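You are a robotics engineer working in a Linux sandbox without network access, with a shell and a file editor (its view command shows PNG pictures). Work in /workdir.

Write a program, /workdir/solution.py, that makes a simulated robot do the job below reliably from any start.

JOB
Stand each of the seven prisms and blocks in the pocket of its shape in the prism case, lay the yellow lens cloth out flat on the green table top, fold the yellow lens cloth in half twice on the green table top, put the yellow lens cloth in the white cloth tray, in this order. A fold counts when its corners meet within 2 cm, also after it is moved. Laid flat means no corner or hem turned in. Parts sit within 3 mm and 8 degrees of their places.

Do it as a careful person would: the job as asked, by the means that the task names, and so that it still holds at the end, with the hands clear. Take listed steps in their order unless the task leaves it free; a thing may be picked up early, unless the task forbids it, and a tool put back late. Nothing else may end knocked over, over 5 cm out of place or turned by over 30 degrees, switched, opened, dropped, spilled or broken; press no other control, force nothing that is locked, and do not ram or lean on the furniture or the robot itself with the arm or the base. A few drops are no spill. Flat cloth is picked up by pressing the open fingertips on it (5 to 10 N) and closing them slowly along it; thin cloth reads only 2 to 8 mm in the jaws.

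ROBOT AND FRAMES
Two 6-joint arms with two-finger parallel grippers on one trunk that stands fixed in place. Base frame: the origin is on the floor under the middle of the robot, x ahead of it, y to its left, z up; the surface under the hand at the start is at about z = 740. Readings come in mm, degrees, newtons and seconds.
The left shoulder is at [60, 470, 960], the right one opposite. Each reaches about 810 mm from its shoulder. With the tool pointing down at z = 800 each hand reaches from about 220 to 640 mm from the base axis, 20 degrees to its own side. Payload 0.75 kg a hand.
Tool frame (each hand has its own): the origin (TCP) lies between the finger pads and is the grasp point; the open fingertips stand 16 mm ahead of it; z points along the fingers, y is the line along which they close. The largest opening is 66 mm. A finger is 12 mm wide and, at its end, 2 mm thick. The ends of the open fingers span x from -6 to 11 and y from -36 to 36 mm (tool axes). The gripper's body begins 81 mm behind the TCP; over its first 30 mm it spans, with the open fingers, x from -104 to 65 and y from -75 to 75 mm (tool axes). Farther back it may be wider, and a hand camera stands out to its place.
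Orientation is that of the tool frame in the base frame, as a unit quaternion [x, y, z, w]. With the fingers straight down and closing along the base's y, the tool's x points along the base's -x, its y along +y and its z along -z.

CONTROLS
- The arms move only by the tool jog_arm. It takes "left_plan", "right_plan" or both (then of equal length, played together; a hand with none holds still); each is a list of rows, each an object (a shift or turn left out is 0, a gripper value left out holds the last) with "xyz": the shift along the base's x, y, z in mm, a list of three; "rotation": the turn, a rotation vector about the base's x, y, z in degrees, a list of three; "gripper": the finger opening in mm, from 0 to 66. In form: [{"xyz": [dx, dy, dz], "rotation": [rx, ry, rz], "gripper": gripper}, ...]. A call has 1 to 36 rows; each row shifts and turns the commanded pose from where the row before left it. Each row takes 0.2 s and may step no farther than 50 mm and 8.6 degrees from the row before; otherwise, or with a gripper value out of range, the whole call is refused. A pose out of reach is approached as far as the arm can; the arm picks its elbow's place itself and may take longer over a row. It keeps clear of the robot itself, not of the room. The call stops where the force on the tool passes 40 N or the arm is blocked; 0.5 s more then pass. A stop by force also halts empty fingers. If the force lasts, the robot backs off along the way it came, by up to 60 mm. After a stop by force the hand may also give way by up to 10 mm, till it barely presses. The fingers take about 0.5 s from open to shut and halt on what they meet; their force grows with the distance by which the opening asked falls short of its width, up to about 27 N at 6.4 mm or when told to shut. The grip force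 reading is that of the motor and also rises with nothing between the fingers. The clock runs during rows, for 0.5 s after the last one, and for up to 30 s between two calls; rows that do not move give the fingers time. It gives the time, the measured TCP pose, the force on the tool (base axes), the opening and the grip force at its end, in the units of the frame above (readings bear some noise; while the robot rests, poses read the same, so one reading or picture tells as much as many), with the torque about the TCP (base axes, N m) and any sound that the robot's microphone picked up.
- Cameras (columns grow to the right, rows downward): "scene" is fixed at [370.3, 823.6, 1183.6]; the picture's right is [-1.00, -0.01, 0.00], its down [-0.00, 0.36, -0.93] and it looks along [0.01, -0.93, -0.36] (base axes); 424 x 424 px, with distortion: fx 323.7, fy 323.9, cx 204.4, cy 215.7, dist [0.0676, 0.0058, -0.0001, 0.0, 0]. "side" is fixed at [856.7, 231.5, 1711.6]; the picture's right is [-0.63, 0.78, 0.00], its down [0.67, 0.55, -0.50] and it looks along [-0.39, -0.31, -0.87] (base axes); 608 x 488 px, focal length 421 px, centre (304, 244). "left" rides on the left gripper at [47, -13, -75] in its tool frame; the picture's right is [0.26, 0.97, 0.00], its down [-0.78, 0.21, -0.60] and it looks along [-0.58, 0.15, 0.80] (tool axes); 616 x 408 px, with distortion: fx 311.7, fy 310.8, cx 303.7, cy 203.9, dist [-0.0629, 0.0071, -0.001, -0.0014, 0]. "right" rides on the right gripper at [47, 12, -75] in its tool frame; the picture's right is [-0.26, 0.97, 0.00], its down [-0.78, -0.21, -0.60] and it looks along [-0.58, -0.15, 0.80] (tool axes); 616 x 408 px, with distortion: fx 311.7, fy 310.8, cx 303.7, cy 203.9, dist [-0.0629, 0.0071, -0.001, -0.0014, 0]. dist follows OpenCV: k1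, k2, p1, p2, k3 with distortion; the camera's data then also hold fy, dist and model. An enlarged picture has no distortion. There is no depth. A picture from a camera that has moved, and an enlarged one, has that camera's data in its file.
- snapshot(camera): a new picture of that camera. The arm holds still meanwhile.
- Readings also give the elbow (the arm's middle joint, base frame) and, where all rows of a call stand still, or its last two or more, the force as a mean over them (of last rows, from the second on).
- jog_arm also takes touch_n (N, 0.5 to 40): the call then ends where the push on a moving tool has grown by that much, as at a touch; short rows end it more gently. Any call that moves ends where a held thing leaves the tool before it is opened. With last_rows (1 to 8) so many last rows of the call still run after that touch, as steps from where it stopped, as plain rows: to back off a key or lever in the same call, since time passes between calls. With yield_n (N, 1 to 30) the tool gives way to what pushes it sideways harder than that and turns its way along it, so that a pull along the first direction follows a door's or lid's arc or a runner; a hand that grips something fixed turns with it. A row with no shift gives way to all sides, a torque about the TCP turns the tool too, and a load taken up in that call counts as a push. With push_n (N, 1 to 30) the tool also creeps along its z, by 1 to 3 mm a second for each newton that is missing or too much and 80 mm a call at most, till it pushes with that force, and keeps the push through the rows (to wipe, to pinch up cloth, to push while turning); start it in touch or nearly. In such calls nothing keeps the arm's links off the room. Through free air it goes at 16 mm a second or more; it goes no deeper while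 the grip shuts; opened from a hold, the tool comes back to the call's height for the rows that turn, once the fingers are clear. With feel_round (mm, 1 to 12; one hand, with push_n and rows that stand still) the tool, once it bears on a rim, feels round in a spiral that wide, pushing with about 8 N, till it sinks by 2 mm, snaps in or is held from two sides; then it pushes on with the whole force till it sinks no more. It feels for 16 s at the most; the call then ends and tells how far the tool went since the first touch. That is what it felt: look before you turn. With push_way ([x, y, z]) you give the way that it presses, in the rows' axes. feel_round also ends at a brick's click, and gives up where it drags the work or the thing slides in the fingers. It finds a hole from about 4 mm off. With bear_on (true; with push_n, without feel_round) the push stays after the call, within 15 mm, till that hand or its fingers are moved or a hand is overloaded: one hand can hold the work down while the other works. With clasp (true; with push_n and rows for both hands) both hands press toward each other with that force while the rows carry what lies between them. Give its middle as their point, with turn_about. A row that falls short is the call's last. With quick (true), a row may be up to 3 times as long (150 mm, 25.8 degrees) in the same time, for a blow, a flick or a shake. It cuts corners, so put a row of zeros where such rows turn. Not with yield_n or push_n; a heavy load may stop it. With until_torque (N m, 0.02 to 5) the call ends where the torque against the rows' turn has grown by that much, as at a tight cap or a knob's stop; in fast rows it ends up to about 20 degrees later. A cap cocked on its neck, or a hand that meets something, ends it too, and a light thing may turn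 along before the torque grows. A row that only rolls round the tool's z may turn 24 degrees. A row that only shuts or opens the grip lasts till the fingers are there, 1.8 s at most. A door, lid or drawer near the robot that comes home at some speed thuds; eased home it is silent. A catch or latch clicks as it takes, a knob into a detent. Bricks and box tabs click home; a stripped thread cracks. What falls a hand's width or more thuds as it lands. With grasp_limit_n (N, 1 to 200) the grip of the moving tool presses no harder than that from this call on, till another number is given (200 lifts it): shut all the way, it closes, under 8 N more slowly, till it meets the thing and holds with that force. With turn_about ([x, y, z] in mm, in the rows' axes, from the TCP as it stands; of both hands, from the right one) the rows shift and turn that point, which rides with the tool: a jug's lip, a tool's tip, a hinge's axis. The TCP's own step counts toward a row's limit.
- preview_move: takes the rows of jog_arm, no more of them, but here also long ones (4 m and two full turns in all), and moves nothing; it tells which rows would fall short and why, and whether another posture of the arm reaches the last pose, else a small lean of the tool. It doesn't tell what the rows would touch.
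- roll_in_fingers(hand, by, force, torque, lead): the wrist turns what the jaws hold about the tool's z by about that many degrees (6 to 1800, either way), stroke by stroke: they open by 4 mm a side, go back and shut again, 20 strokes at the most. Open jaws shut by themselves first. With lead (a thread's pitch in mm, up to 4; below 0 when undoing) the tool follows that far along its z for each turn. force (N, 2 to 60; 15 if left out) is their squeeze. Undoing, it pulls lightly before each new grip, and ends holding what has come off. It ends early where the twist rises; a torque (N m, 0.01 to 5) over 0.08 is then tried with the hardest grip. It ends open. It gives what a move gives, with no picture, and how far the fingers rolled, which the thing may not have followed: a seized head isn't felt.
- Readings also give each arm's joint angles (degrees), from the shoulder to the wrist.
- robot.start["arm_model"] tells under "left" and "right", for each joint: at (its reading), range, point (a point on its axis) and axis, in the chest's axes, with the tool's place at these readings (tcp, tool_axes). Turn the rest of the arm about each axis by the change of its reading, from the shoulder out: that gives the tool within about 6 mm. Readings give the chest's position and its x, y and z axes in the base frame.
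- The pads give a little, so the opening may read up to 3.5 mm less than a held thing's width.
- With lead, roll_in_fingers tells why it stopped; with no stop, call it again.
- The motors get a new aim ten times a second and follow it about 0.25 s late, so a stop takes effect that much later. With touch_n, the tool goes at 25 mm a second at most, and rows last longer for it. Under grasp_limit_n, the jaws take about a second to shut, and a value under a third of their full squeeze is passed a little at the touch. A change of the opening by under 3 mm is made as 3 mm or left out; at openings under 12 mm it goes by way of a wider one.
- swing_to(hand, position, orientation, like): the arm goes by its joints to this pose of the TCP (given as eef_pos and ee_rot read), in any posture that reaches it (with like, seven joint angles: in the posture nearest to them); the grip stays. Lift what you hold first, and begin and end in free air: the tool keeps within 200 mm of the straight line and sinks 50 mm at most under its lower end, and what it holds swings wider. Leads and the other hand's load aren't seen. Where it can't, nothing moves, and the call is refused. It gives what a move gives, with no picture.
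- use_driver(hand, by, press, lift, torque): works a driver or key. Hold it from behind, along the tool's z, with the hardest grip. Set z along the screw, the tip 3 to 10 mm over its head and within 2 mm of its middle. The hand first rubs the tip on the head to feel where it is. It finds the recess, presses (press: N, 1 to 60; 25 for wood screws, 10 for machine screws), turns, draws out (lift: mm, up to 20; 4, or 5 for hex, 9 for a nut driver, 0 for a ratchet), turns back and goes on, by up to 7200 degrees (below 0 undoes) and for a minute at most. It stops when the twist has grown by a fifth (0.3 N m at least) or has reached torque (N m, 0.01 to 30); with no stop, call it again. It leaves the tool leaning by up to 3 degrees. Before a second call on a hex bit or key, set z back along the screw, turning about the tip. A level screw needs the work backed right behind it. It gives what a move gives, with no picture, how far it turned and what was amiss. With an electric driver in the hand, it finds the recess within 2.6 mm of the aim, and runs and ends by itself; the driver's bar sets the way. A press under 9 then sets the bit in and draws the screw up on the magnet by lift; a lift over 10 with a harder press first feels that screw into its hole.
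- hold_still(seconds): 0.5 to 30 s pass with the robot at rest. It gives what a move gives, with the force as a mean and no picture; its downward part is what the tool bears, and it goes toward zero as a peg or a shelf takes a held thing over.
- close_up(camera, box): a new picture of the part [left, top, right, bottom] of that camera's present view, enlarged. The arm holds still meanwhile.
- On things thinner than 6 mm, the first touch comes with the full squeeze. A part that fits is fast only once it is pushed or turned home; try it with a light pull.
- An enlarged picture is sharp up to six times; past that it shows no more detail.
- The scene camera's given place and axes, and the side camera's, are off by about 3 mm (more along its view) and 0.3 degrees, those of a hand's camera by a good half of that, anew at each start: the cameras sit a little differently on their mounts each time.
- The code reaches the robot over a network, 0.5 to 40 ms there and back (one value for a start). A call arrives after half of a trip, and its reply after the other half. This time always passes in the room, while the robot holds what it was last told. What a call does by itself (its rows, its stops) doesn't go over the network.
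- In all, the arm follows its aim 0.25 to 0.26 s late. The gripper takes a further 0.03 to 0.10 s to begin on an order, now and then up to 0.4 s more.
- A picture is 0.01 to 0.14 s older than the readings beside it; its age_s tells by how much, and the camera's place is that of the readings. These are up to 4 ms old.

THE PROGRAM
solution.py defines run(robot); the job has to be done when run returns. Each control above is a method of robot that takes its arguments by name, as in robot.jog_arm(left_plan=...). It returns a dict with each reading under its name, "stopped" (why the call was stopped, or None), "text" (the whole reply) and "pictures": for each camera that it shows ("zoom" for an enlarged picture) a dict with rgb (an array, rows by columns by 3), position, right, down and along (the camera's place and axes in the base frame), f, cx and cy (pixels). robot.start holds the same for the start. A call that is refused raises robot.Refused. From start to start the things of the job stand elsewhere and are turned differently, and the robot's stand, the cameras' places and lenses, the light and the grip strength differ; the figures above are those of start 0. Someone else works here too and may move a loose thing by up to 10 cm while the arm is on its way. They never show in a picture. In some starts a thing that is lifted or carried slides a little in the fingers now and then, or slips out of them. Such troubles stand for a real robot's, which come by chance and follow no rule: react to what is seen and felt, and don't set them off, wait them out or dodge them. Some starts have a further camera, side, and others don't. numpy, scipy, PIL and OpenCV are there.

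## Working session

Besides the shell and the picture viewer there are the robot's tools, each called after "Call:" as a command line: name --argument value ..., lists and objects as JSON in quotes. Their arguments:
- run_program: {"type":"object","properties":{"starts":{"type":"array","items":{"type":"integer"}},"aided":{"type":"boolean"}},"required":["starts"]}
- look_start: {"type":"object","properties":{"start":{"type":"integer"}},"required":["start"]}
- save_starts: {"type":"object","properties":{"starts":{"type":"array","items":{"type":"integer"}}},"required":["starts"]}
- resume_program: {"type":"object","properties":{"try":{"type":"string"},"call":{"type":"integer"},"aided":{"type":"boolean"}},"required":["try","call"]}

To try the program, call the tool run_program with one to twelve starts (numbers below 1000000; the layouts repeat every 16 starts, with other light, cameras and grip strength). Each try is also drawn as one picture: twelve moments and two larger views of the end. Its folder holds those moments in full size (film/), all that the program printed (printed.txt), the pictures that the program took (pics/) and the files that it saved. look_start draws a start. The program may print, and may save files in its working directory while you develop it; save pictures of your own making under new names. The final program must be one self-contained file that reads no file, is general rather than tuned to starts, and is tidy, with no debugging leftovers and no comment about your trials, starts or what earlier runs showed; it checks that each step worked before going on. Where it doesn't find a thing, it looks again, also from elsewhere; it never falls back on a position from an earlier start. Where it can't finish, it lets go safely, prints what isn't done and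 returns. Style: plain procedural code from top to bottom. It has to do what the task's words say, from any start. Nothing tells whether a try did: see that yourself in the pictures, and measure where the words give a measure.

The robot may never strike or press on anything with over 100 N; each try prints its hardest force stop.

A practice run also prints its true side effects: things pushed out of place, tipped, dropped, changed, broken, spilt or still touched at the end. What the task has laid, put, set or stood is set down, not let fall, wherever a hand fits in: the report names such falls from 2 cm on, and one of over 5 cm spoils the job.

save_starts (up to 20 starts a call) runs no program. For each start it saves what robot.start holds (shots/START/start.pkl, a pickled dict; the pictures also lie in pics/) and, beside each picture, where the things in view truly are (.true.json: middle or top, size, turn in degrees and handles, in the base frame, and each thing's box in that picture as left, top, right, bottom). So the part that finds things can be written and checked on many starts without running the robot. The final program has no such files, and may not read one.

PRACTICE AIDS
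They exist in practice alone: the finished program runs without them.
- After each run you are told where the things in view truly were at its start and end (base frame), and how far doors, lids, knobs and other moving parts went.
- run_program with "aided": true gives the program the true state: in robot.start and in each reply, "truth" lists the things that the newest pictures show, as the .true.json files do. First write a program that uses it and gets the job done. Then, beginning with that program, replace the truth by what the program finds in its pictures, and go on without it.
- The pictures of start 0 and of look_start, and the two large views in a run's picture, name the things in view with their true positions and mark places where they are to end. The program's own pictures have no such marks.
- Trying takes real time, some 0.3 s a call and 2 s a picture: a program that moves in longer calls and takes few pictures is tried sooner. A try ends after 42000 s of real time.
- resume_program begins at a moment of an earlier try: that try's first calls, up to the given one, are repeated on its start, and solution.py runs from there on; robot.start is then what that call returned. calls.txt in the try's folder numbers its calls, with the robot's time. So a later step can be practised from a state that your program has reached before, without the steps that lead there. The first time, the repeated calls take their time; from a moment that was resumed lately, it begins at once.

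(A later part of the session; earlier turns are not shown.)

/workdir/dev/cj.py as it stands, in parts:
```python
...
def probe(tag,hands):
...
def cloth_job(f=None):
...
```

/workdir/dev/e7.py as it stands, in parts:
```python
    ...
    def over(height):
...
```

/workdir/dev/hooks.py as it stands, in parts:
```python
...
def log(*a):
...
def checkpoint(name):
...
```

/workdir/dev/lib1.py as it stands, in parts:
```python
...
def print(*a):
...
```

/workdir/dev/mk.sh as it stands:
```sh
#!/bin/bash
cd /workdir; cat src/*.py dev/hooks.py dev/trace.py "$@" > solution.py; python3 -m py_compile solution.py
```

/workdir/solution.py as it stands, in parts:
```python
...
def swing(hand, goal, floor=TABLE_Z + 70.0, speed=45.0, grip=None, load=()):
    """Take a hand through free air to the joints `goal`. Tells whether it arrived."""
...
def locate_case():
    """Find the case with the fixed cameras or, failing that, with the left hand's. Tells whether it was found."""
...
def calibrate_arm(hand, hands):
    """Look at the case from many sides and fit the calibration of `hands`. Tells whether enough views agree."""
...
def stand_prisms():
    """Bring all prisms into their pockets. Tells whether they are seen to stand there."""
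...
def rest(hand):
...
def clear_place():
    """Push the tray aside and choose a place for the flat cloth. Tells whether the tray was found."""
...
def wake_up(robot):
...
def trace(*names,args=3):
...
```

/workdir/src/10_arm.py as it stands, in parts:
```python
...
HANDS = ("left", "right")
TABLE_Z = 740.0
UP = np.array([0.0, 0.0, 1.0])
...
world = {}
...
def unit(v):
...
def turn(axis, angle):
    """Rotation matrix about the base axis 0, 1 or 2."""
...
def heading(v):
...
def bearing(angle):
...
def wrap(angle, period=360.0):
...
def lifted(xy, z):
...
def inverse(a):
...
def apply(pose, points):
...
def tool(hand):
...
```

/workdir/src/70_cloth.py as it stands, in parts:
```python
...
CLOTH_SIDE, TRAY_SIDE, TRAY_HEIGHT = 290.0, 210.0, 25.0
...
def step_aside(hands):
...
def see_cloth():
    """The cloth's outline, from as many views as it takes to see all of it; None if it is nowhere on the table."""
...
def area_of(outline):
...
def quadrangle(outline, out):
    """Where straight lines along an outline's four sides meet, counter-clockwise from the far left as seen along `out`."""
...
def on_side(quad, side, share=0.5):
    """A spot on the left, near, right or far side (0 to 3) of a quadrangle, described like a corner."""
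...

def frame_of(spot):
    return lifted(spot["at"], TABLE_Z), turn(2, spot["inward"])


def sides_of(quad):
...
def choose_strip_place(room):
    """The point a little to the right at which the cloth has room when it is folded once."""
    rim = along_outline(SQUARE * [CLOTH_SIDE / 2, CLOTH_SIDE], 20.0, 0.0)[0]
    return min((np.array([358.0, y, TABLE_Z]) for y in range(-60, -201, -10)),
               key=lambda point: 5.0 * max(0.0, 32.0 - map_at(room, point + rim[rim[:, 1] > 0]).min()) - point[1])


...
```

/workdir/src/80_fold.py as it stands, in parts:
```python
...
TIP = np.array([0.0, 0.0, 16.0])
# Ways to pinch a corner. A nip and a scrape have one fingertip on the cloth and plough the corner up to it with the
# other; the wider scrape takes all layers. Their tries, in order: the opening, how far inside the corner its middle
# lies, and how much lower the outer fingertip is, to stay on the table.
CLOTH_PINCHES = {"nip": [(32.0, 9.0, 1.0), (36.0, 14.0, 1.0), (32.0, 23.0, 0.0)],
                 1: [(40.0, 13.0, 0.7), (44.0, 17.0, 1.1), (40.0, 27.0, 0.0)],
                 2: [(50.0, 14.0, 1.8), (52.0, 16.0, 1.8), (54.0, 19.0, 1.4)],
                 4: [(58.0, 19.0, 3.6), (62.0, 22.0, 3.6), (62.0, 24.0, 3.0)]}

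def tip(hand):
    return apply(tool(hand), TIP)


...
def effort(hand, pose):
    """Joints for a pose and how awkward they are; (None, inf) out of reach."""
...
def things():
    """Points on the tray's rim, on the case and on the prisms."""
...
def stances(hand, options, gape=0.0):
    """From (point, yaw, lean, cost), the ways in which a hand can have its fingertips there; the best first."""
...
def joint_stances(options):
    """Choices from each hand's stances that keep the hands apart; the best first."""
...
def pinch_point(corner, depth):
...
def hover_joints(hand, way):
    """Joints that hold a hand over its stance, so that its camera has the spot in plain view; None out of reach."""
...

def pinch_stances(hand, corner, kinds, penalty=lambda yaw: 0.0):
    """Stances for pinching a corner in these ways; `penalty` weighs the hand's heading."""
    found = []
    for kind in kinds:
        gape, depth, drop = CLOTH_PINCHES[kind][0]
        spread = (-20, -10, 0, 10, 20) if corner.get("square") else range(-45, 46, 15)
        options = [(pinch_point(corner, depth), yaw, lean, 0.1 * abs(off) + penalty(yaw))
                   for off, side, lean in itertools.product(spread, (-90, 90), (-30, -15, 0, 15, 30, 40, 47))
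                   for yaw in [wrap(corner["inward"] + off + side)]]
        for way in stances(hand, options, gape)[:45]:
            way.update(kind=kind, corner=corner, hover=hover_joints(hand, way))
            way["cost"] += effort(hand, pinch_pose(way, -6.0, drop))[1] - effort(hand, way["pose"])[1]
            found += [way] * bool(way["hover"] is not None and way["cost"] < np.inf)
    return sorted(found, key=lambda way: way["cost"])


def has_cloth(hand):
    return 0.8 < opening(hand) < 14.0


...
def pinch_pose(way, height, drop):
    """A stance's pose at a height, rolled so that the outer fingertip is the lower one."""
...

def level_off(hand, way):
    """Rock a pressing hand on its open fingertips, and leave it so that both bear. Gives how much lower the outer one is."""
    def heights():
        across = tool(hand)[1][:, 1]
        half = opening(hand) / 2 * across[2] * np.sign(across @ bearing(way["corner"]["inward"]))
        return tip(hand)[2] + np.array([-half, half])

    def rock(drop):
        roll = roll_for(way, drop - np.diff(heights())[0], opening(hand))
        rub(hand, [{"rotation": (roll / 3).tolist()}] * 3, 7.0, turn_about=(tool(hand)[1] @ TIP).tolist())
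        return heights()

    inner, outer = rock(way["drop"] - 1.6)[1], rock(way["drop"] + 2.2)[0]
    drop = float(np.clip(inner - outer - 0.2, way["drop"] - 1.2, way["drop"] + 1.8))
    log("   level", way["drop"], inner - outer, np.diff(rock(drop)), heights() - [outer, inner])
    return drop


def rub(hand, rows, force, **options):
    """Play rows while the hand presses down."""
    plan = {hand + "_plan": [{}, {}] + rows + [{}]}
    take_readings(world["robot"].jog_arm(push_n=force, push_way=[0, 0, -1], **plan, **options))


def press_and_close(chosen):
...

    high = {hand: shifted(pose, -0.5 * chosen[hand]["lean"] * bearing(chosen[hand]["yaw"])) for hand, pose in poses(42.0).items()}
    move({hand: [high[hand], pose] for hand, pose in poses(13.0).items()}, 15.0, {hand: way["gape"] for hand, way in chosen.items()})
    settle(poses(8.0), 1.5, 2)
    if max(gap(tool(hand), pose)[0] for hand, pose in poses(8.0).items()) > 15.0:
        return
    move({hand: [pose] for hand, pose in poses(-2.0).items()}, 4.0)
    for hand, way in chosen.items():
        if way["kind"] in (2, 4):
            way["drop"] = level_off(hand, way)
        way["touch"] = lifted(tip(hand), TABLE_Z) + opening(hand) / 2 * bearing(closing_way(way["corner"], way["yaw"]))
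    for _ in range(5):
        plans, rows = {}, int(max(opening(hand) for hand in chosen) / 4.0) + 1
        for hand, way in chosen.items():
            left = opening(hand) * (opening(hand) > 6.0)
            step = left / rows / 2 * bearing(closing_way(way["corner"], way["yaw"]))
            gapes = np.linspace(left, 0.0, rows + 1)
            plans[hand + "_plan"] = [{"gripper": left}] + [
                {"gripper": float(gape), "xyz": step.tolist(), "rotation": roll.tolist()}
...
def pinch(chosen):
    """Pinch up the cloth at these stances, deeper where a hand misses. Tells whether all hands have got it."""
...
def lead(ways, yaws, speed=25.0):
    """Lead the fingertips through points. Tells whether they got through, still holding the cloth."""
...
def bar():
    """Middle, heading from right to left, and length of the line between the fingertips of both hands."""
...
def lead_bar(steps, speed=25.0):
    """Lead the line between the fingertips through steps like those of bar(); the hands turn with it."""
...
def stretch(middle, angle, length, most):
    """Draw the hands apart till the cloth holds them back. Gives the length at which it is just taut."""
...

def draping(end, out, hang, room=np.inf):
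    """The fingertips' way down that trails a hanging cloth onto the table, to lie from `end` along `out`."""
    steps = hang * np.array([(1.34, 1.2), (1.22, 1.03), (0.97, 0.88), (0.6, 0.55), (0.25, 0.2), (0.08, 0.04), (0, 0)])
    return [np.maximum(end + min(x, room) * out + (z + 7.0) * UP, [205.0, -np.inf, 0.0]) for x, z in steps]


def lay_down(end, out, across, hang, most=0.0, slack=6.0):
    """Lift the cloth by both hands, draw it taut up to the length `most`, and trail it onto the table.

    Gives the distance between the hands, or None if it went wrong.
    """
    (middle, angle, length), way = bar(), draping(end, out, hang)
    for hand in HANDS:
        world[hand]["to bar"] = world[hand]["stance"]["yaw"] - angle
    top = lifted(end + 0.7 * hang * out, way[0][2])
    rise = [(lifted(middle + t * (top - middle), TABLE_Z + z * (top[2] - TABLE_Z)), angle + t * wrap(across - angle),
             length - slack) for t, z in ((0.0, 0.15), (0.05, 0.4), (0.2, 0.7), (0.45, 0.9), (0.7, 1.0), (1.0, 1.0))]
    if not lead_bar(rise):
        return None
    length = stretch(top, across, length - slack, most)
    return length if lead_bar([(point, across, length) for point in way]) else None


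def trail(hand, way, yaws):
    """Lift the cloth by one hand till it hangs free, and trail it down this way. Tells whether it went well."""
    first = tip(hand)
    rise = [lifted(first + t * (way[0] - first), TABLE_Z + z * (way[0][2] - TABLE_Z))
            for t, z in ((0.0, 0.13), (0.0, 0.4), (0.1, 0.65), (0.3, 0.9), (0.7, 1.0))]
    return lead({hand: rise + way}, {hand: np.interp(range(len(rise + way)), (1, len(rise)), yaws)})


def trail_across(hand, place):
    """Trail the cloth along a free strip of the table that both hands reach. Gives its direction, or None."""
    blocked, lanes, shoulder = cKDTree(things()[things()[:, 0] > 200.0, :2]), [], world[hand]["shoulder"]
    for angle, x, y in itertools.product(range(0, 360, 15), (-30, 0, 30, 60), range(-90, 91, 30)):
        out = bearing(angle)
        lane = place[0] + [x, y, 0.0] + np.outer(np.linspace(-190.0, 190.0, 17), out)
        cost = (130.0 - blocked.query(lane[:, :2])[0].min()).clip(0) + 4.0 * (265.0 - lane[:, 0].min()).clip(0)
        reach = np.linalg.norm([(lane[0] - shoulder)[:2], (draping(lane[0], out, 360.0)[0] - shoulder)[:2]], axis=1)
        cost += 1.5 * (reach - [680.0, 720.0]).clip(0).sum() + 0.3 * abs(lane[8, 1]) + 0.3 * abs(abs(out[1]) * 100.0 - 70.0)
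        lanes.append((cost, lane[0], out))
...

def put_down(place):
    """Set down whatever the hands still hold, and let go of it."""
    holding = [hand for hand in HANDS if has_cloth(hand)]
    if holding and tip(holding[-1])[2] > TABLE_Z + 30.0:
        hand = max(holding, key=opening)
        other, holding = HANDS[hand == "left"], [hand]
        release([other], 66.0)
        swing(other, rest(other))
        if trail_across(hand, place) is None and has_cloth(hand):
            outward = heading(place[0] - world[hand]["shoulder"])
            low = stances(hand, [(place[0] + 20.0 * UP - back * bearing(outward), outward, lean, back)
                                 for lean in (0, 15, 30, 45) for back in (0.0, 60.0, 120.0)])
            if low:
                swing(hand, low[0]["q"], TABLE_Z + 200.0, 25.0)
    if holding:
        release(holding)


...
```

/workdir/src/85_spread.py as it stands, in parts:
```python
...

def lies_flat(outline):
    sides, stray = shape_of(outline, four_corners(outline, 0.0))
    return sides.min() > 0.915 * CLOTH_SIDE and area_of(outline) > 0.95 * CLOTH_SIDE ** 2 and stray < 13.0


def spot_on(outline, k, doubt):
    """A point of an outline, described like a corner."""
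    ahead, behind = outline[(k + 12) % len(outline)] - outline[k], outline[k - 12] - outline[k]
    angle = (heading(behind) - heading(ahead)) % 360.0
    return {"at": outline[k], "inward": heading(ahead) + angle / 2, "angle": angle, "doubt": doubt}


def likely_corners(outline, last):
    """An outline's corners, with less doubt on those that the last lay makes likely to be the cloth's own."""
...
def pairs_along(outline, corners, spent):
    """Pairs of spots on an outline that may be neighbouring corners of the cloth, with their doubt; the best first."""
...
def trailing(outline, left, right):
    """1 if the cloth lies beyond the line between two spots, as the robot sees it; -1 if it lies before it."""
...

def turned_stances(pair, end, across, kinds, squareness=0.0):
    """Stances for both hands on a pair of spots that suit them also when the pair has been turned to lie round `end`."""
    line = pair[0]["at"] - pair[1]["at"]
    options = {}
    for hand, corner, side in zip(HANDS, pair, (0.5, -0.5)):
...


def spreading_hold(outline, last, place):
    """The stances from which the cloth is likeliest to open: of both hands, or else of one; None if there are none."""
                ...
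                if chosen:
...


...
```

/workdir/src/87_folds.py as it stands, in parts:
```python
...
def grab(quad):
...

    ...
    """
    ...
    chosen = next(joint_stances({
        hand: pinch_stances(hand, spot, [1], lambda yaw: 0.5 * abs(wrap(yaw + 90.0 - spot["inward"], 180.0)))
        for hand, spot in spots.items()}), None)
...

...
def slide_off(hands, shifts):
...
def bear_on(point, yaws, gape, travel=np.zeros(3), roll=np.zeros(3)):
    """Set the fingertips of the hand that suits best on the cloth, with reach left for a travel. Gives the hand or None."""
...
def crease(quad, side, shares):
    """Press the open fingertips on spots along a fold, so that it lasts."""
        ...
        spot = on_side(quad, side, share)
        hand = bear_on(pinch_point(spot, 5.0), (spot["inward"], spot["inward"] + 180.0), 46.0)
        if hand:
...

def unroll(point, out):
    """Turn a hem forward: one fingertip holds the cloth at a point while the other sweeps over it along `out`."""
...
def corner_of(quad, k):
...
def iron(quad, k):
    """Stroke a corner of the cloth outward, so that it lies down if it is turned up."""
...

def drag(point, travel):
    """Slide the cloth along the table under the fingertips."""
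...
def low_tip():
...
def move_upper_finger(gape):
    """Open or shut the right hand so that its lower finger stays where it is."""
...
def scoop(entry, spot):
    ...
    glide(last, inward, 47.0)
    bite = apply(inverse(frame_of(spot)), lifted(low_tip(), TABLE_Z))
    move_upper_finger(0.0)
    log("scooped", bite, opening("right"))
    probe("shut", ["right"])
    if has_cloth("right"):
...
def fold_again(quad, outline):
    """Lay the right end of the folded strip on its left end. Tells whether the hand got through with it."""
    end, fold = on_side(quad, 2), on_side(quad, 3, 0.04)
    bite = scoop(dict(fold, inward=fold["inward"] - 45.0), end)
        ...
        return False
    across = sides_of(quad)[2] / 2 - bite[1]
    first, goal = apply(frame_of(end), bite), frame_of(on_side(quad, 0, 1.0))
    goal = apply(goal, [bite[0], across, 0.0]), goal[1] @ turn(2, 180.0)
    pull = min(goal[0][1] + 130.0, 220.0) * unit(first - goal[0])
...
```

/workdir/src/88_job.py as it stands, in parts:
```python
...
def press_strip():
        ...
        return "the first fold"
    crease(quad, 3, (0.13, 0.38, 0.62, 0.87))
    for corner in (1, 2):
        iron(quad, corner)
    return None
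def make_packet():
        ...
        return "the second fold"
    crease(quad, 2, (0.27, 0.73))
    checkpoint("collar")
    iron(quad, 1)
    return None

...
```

```bash
cd /workdir && cat dev/tr_prism.py dev/e8.py; python3 - <<'E'
p='/workdir/src/80_fold.py'; s=open(p).read()
a=s.index('def draping'); b=s.index('def put_down')
s=s[:a]+'''def draping(end, out, hang, room=np.inf):
    """The fingertips' way down that trails a hanging cloth onto the table, to lie from `end` along `out`.

    It begins no farther from `end` than `room` times the hanging length.
    """
    steps = [(1.34, 1.2), (1.22, 1.03), (0.97, 0.88), (0.6, 0.55), (0.25, 0.2), (0.08, 0.04), (0.0, 0.0)]
    return [np.maximum(end + hang * min(x, room) * out + (hang * z + 7.0) * UP, [205.0, -np.inf, 0.0]) for x, z in steps]


def lay_down(end, out, across):
    """Lift the cloth by both hands, draw it taut and trail it onto the table. Tells whether it went well."""
    middle, angle, length = bar()
    for hand in HANDS:
        world[hand]["to bar"] = world[hand]["stance"]["yaw"] - angle
    top = draping(end, out, 280.0, 0.7)[0]
    rise = [(lifted(middle + t * (top - middle), TABLE_Z + z * (top[2] - TABLE_Z)), angle + t * wrap(across - angle),
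             length - 6.0) for t, z in ((0.0, 0.15), (0.05, 0.4), (0.2, 0.7), (0.45, 0.9), (0.7, 1.0), (1.0, 1.0))]
    if not lead_bar(rise):
        return False
    length = stretch(top, across, length - 6.0, 340.0)
    return any(lead_bar([(point, across, length) for point in draping(end, out, 280.0, room)])
               for room in (1.34, 1.24, 1.14, 1.04, 0.9, 0.7))


def trail(hand, way, yaw):
    """Lift the cloth by one hand till it hangs free, and trail it down this way. Tells whether it went well."""
    first = tip(hand)
    rise = [lifted(first + t * (way[0] - first), max(first[2], TABLE_Z + z * (way[0][2] - TABLE_Z)))
            for t, z in ((0.0, 0.13), (0.0, 0.4), (0.1, 0.65), (0.3, 0.9), (0.7, 1.0))]
    return lead({hand: rise + way}, {hand: [yaw] * len(rise + way)})


def trail_across(hand, place):
    """Trail the cloth along a free strip of the table that both hands reach. Gives its direction, or None."""
    blocked, lanes, shoulder = cKDTree(things()[things()[:, 0] > 200.0, :2]), [], world[hand]["shoulder"]
    for angle, x, y in itertools.product(range(0, 360, 15), (-30, 0, 30, 60), range(-90, 91, 30)):
        out = bearing(angle)
        lane = place[0] + [x, y, 0.0] + np.outer(np.linspace(-190.0, 190.0, 17), out)
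        cost = (130.0 - blocked.query(lane[:, :2])[0].min()).clip(0) + 4.0 * (265.0 - lane[:, 0].min()).clip(0)
        reach = np.linalg.norm([(lane[0] - shoulder)[:2], (draping(lane[0], out, 360.0)[0] - shoulder)[:2]], axis=1)
        cost += 1.5 * (reach - [680.0, 720.0]).clip(0).sum() + 0.3 * abs(lane[8, 1]) + 0.3 * abs(abs(out[1]) * 100.0 - 70.0)
        lanes.append((cost, lane[0], out))
    lanes.sort(key=lambda lane: lane[0])
    for (_, end, out), room in itertools.product(lanes[:12:4] + lanes[20:200:30], (1.34, 1.15, 0.95)):
        if has_cloth(hand) and trail(hand, draping(end, out, 360.0, room), heading(end - shoulder)):
            return out
    return None


'''+s[b:]
s=s.replace('''# other; the wider scrape takes all layers. Their tries''','''# other. Their tries''')
s=s.replace('''# Ways to pinch a corner. A nip and a scrape have one fingertip on the cloth and plough the corner up to it with the
# other. Their tries, in order: the opening, how far inside the corner its middle
# lies, and how much lower the outer fingertip is, to stay on the table.''','''# A pinch has one fingertip on the cloth and ploughs a corner or hem up to it with the other. Its tries, in order:
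# the opening, how far inside the cloth its middle lies, and how much lower the outer fingertip is, to stay on the table.''')
a=s.index('CLOTH_PINCHES = '); b=s.index('def tip(hand)')
s=s[:a]+'''CLOTH_PINCHES = {"corner": [(32.0, 9.0, 1.0), (36.0, 14.0, 1.0), (32.0, 23.0, 0.0)],
                 "hem": [(40.0, 13.0, 0.7), (44.0, 17.0, 1.1), (40.0, 27.0, 0.0)]}


'''+s[b:]
a=s.index('def level_off'); b=s.index('def rub(')
s=s[:a]+s[b:]
s=s.replace('''        if way["kind"] in (2, 4):
            way["drop"] = level_off(hand, way)
''','')
a=s.index('def pinch_stances'); b=s.index('def has_cloth')
s=s[:a]+'''def pinch_stances(hand, corner, penalty=lambda yaw: 0.0):
    """Stances for pinching a corner or a spot of a hem; `penalty` weighs the hand's heading."""
    kind, spread = ("hem", range(-20, 21, 10)) if corner.get("square") else ("corner", range(-45, 46, 15))
    (gape, depth, drop), found = CLOTH_PINCHES[kind][0], []
    options = [(pinch_point(corner, depth), yaw, lean, 0.1 * abs(off) + penalty(yaw))
               for off, side, lean in itertools.product(spread, (-90, 90), (-30, -15, 0, 15, 30, 40, 47))
               for yaw in [wrap(corner["inward"] + off + side)]]
    for way in stances(hand, options, gape)[:45]:
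        way.update(kind=kind, corner=corner, hover=hover_joints(hand, way))
        way["cost"] += effort(hand, pinch_pose(way, -6.0, drop))[1] - effort(hand, way["pose"])[1]
        found += [way] * bool(way["hover"] is not None and way["cost"] < np.inf)
    return sorted(found, key=lambda way: way["cost"])


'''+s[b:]
open(p,'w').write(s)

p='/workdir/src/87_folds.py'; s=open(p).read()
s=s.replace("pinch_stances(hand, spot, [1], lambda","pinch_stances(hand, spot, lambda")
a=s.index('def unroll'); b=s.index('def drag')
s=s[:a]+'''def iron(corner, depth=74.0, press=True):
    """Stroke a corner that may be turned up: one fingertip holds the cloth while the other sweeps outward over it."""
    out, axis = -bearing(corner["inward"]), bearing(corner["inward"] + 90.0)
    hand = bear_on(pinch_point(corner, depth), (heading(axis), heading(-axis)), 14.0, 30.0 * out, 12.0 * axis)
    if hand:
        gapes = np.linspace(14.0, 64.0, 11)
        rolls = np.diff(np.interp(gapes, (14.0, 24.0, 44.0, 64.0), (12.0, 9.0, 6.5, 6.0)))
        rows = [{"xyz": (2.5 * out).tolist(), "rotation": (roll * axis).tolist(), "gripper": float(gape)}
                for gape, roll in zip(gapes[1:], rolls)]
        rows += [{}] + [{"rotation": (-2.0 * axis).tolist()}] * 3 * press
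        rub(hand, rows, 3.0, turn_about=(tool(hand)[1] @ TIP).tolist())
        probe("ironed", [hand])
        slide_off([hand], [40.0 * UP])


'''+s[b:]
s=s.replace("hand = bear_on(pinch_point(spot, 5.0)","hand = bear_on(pinch_point(spot, 11.0)")
s=s.replace('''    bite = apply(inverse(frame_of(spot)), lifted(low_tip(), TABLE_Z))
    move_upper_finger(0.0)
''','''    move_upper_finger(0.0)
    bite = apply(inverse(frame_of(spot)), lifted(tip("right"), TABLE_Z))
''')
s=s.replace("[bite[0], across, 0.0]","[bite[0] + 7.0, across, 0.0]")
s=s.replace('end, fold = on_side(quad, 2), on_side(quad, 3, 0.04)','end, fold = on_side(quad, 2, 0.44), on_side(quad, 3, 0.04)')
s=s.replace('across = sides_of(quad)[2] / 2 - bite[1]','across = 0.44 * sides_of(quad)[2] - bite[1]')
open(p,'w').write(s)

p='/workdir/src/70_cloth.py'; s=open(p).read()
s=s.replace('''def frame_of(spot):''','''def corner_of(outline, quad, k):
    """A corner of the cloth's quadrangle, with how far the cloth stops short of it and how blunt it is there."""
    inward = heading(unit(quad[k - 1] - quad[k]) + unit(quad[(k + 1) % 4] - quad[k]))
    depth, across = ((outline - quad[k]) @ turn(2, inward)[:2, :2]).T
    return {"at": quad[k], "inward": inward, "short": depth.min(), "blunt": np.ptp(across[depth < depth.min() + 9.0]) - 18.0}


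def frame_of(spot):''')
s=s.replace("np.array([358.0, y, TABLE_Z])","np.array([372.0, y, TABLE_Z])")
open(p,'w').write(s)

p='/workdir/src/85_spread.py'; s=open(p).read()
a=s.index('def lies_flat'); b=s.index('def spot_on')
s=s[:a]+s[b:]
a=s.index('def turned_stances'); b=s.index('def spreading_hold')
s=s[:a]+'''def turned_stances(pair, out):
    """Stances for both hands on a pair of spots that suit them also when the cloth has been trailed along `out`."""
    line, across = pair[0]["at"] - pair[1]["at"], world["place"][1][:, 1]
    options = {}
    for hand, corner, side in zip(HANDS, pair, (0.5, -0.5)):
        end = world["place"][0] - CLOTH_SIDE / 2 * out + side * np.linalg.norm(line) * across
        outward = heading(end - world[hand]["shoulder"]) - heading(across) + heading(line)
        options[hand] = pinch_stances(hand, corner, lambda yaw: 0.25 * max(0.0, abs(wrap(yaw - outward)) - 45.0))
    return next(joint_stances(options), None)


'''+s[b:]
a=s.index('def spreading_hold')
s=s[:a]+'''def opening_hold(outline, last):
    """The stances from which a crumpled cloth is likeliest to open, of both hands or else of one, or None; and the way
    in which both hands are to trail it."""
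    corners, spent = likely_corners(outline, last), [spot for spot, _ in last["held"]]
    if len(spent) == 1 and last["out"] is not None:
        spent.append(outline[(outline @ last["out"][:2]).argmax()])
    best, (ahead, across, _) = (110.0, None, None), world["place"][1].T
    for doubt, *pair in pairs_along(outline, corners, spent)[:6]:
        for left, right in (pair, pair[::-1]):
            swivel, out = abs(wrap(heading(left["at"] - right["at"]) - heading(across))), trailing(outline, left, right) * ahead
            chosen = swivel < 125.0 and doubt < best[0] and turned_stances((left, right), out)
            if chosen:
                cost = doubt + 0.05 * swivel + 0.2 * sum(way["cost"] for way in chosen.values())
                best = min(best, (cost, chosen, out), key=lambda option: option[0])
    if best[1] is None:
        for corner, hand in itertools.product(corners, HANDS):
            for way in pinch_stances(hand, corner)[:1]:
                best = min(best, (corner["doubt"] + 0.3 * way["cost"] - 1e3, {hand: way}, None), key=lambda option: option[0])
    return best[1:]


def turning_hold(corners, last):
    """Stances on the sharper of an open cloth's near and far corners, or None; and the way to trail it that turns it over."""
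    best = (np.inf, None, None)
    for ends, sign in (((0, 3), 1.0), ((1, 2), -1.0)):
        pair = [dict(corner, at=pinch_point(corner, corner["short"])[:2], angle=90.0 + 3.0 * corner["blunt"], doubt=1.0)
                for corner in (corners[k] for k in ends)]
        out = sign * world["place"][1][:, 0]
        chosen = turned_stances(pair, out)
        if chosen:
            cost = sum(0.2 * way["cost"] + max(way["corner"]["blunt"], 10.0) for way in chosen.values()) - 3.0 * sign
            cost += 40.0 * sum(np.linalg.norm(corner["at"] - spot) < 40.0 for corner in pair for spot in last["missed"])
            best = min(best, (cost, chosen, out), key=lambda option: option[0])
    return best[1:]


def open_corners(outline):
    """The corners of a cloth that lies open, though maybe not flat, counter-clockwise from the far left; else None."""
    quad = quadrangle(outline, heading(world["place"][1][:, 0]))
    if area_of(outline) < 0.87 * CLOTH_SIDE ** 2 or np.abs(sides_of(quad) - 283.0).max() > 32.0:
        return None
    corners = [corner_of(outline, quad, k) for k in range(4)]
    log("OPEN", [(round(c["short"]), round(c["blunt"])) for c in corners], sides_of(quad).round())
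    return corners if all(-12.0 < corner["short"] < 36.0 for corner in corners) else None


def hang_and_lay(chosen, out, last):
    """Pinch the cloth at these stances, let it hang and trail it onto its place. Gives a record of that lay."""
    place = world["place"]
    step_aside(hand for hand in HANDS if hand not in chosen)
    if not pinch(chosen):
        return dict(last, missed=last["missed"] + [way["corner"]["at"] for way in chosen.values()], strokes=0)
    if len(chosen) == 1:
        out = trail_across(*chosen, place)
    elif not lay_down(place[0] - (CLOTH_SIDE / 2 - 15.0) * out + 10.0 * place[1][:, 0], out, heading(place[1][:, 1])):
        out = None
    held = [(tip(hand), way["corner"]["doubt"]) for hand, way in chosen.items()]
    put_down(place)
    world["cloth"] = place[0]
    return {"held": [] if out is None else held, "out": out, "missed": [], "strokes": 0}


def spread_cloth():
    """Lay the cloth out flat. Gives its outline, or None.

    It is hung from spots ever nearer to two of its corners till it lies open. Then corners that are turned up are
    stroked out, and for those that are tucked under it is turned over.
    """
    last, turns = {"held": [], "out": None, "missed": [], "strokes": 0}, 0
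    for _ in range(26):
        outline = see_cloth()
        if outline is None:
            return None
        world["last"] = last
        checkpoint("w%d" % _)
        corners, chosen = open_corners(outline), None
        if corners:
            blunt = [corner["blunt"] > 14.0 + 2.0 * turns for corner in corners]
            held = [any(np.linalg.norm(corner["at"] - spot[:2]) < 70.0 for spot, _ in last["held"]) for corner in corners]
            rough = [k for k in range(4) if blunt[k] or (held[k] and not last["strokes"])]
            if rough and last["strokes"] < 1 + (turns > 0):
                for k in rough:
                    iron(corners[k], max(72.0, 2.0 * corners[k]["short"] + 26.0), not blunt[k])
                last["strokes"] += 1
                continue
            if not any(blunt) and area_of(outline) > (0.945 - 0.012 * turns) * CLOTH_SIDE ** 2:
                return outline
            (chosen, out), turns = turning_hold(corners, last), turns + 1
        if chosen is None:
            chosen, out = opening_hold(outline, last)
        log("CHOSE", turns, chosen and {h: (w["corner"]["at"].round().tolist(), round(w["corner"]["doubt"])) for h, w in chosen.items()})
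        if chosen is None:
            return None
        last = hang_and_lay(chosen, out, last)
    return None
'''
open(p,'w').write(s)

p='/workdir/src/88_job.py'; s=open(p).read()
s=s.replace('''    crease(quad, 3, (0.13, 0.38, 0.62, 0.87))
    for corner in (1, 2):
        iron(quad, corner)''','''    for k in (1, 2):
        iron(corner_of(outline, quad, k))
    crease(quad, 3, (0.5, 0.82))''')
s=s.replace('''    crease(quad, 2, (0.27, 0.73))
    checkpoint("collar")
    iron(quad, 1)
''','')
open(p,'w').write(s)
E
grep -n "def stand_prisms" -A40 src/60_handle.py
```

```text
trace('locate_case','calibrate_arm','look_at_case','next_transfer','pick','carry','see_pocket','set_down','put_aside','insert','check_seats','let_go','stand_prisms',args=1)
trace('see_held','identify',args=0)
_survey=survey
def survey():
    world['tag']='survey'; _survey(); world['tag']=None; log('survey',_short(world['loose']))
_tp=track_prism
def track_prism(patches,name,pose,*a,**k):
    r=_tp(patches,name,pose,*a,**k)
    if world.get('tag')!='survey': log('      tp',name[:6],r[0][0]-pose[0],to_rotvec(r[0][1]@pose[1].T),r[1]); VIEWS[-1]['fit']=(name,r[0],world['case'])
    return r
_mis=misplacement
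def misplacement(name,pose,goal):
    r=_mis(name,pose,goal); log('      mis',r,'h',pose[0][2]-goal[0][2]-10); return r
trace('locate_case','calibrate_arm','look_at_case','next_transfer','pick','carry','see_pocket','set_down','put_aside','insert','check_seats','let_go','stand_prisms',args=1)
trace('see_held','identify',args=0)
_survey=survey
def survey():
    world['tag']='survey'; _survey(); world['tag']=None; log('survey',_short(world['loose']))
_tp=track_prism
def track_prism(patches,name,pose,*a,**k):
    r=_tp(patches,name,pose,*a,**k)
    if world.get('tag')!='survey': log('      tp',name[:6],r[0][0]-pose[0],to_rotvec(r[0][1]@pose[1].T),r[1]); VIEWS[-1]['fit']=(name,r[0],world['case'])
    return r
_mis=misplacement
def misplacement(name,pose,goal):
    r=_mis(name,pose,goal); log('      mis',r,'h',pose[0][2]-goal[0][2]-10); return r
def main(robot):
    wake_up(robot)
    locate_case(); calibrate_arm('left',['left']); log(world['left']['calibration'],[round(s['misfit'],1) for s in world['sightings']])
    print(stand_prisms(),world['readings']['clock'])
def run(robot): dev_run(robot,main)
426:def stand_prisms():
427-    """Bring all prisms into their pockets. Tells whether they are seen to stand there."""
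428-    for _ in range(30):
429-        if len(world["seated"]) == len(OUTLINES):
430-            check_seats()
431-            if len(world["seated"]) == len(OUTLINES):
432-                return True
433-        if not world["loose"]:
434-            survey()
435-        name, transfer, final = next_transfer()
436-        held = transfer and pick(name, *transfer[1:3])
437-        if held and final:
438-            yaw = heading((world["case"][1].T @ transfer[3][1])[:, 0])
439-            held = insert(name, held, yaw)
440-            world["case"] = level(world["case"])
441-            if held is None:
442-                world["seated"][name] = yaw
443-                continue
444-        elif held and set_down(name, held, transfer[3]) and name in world["loose"]:
445-            continue
446-        if held and holding():
447-            put_aside(name, held)
448-        world["loose"] = {}
449-    return False
```

```bash
cd /workdir && cat > dev/full.py <<'E'
trace('next_transfer','pick','set_down','put_aside','insert','check_seats','stand_prisms',args=1)
def main(robot):
    wake_up(robot); locate_case(); swing('right',rest('right'),grip=66.)
    calibrate_arm('left',['left']); print('prisms',stand_prisms(),world['readings']['clock'])
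    swing('left',rest('left')); calibrate_arm('right',['left','right'])
    checkpoint('prisms'); clear_place(); checkpoint('cal'); cloth_job()
E
dev/mk.sh dev/cj.py dev/full.py; python3 -m pyflakes solution.py 2>/dev/null | head
```

```text
(no output)
```

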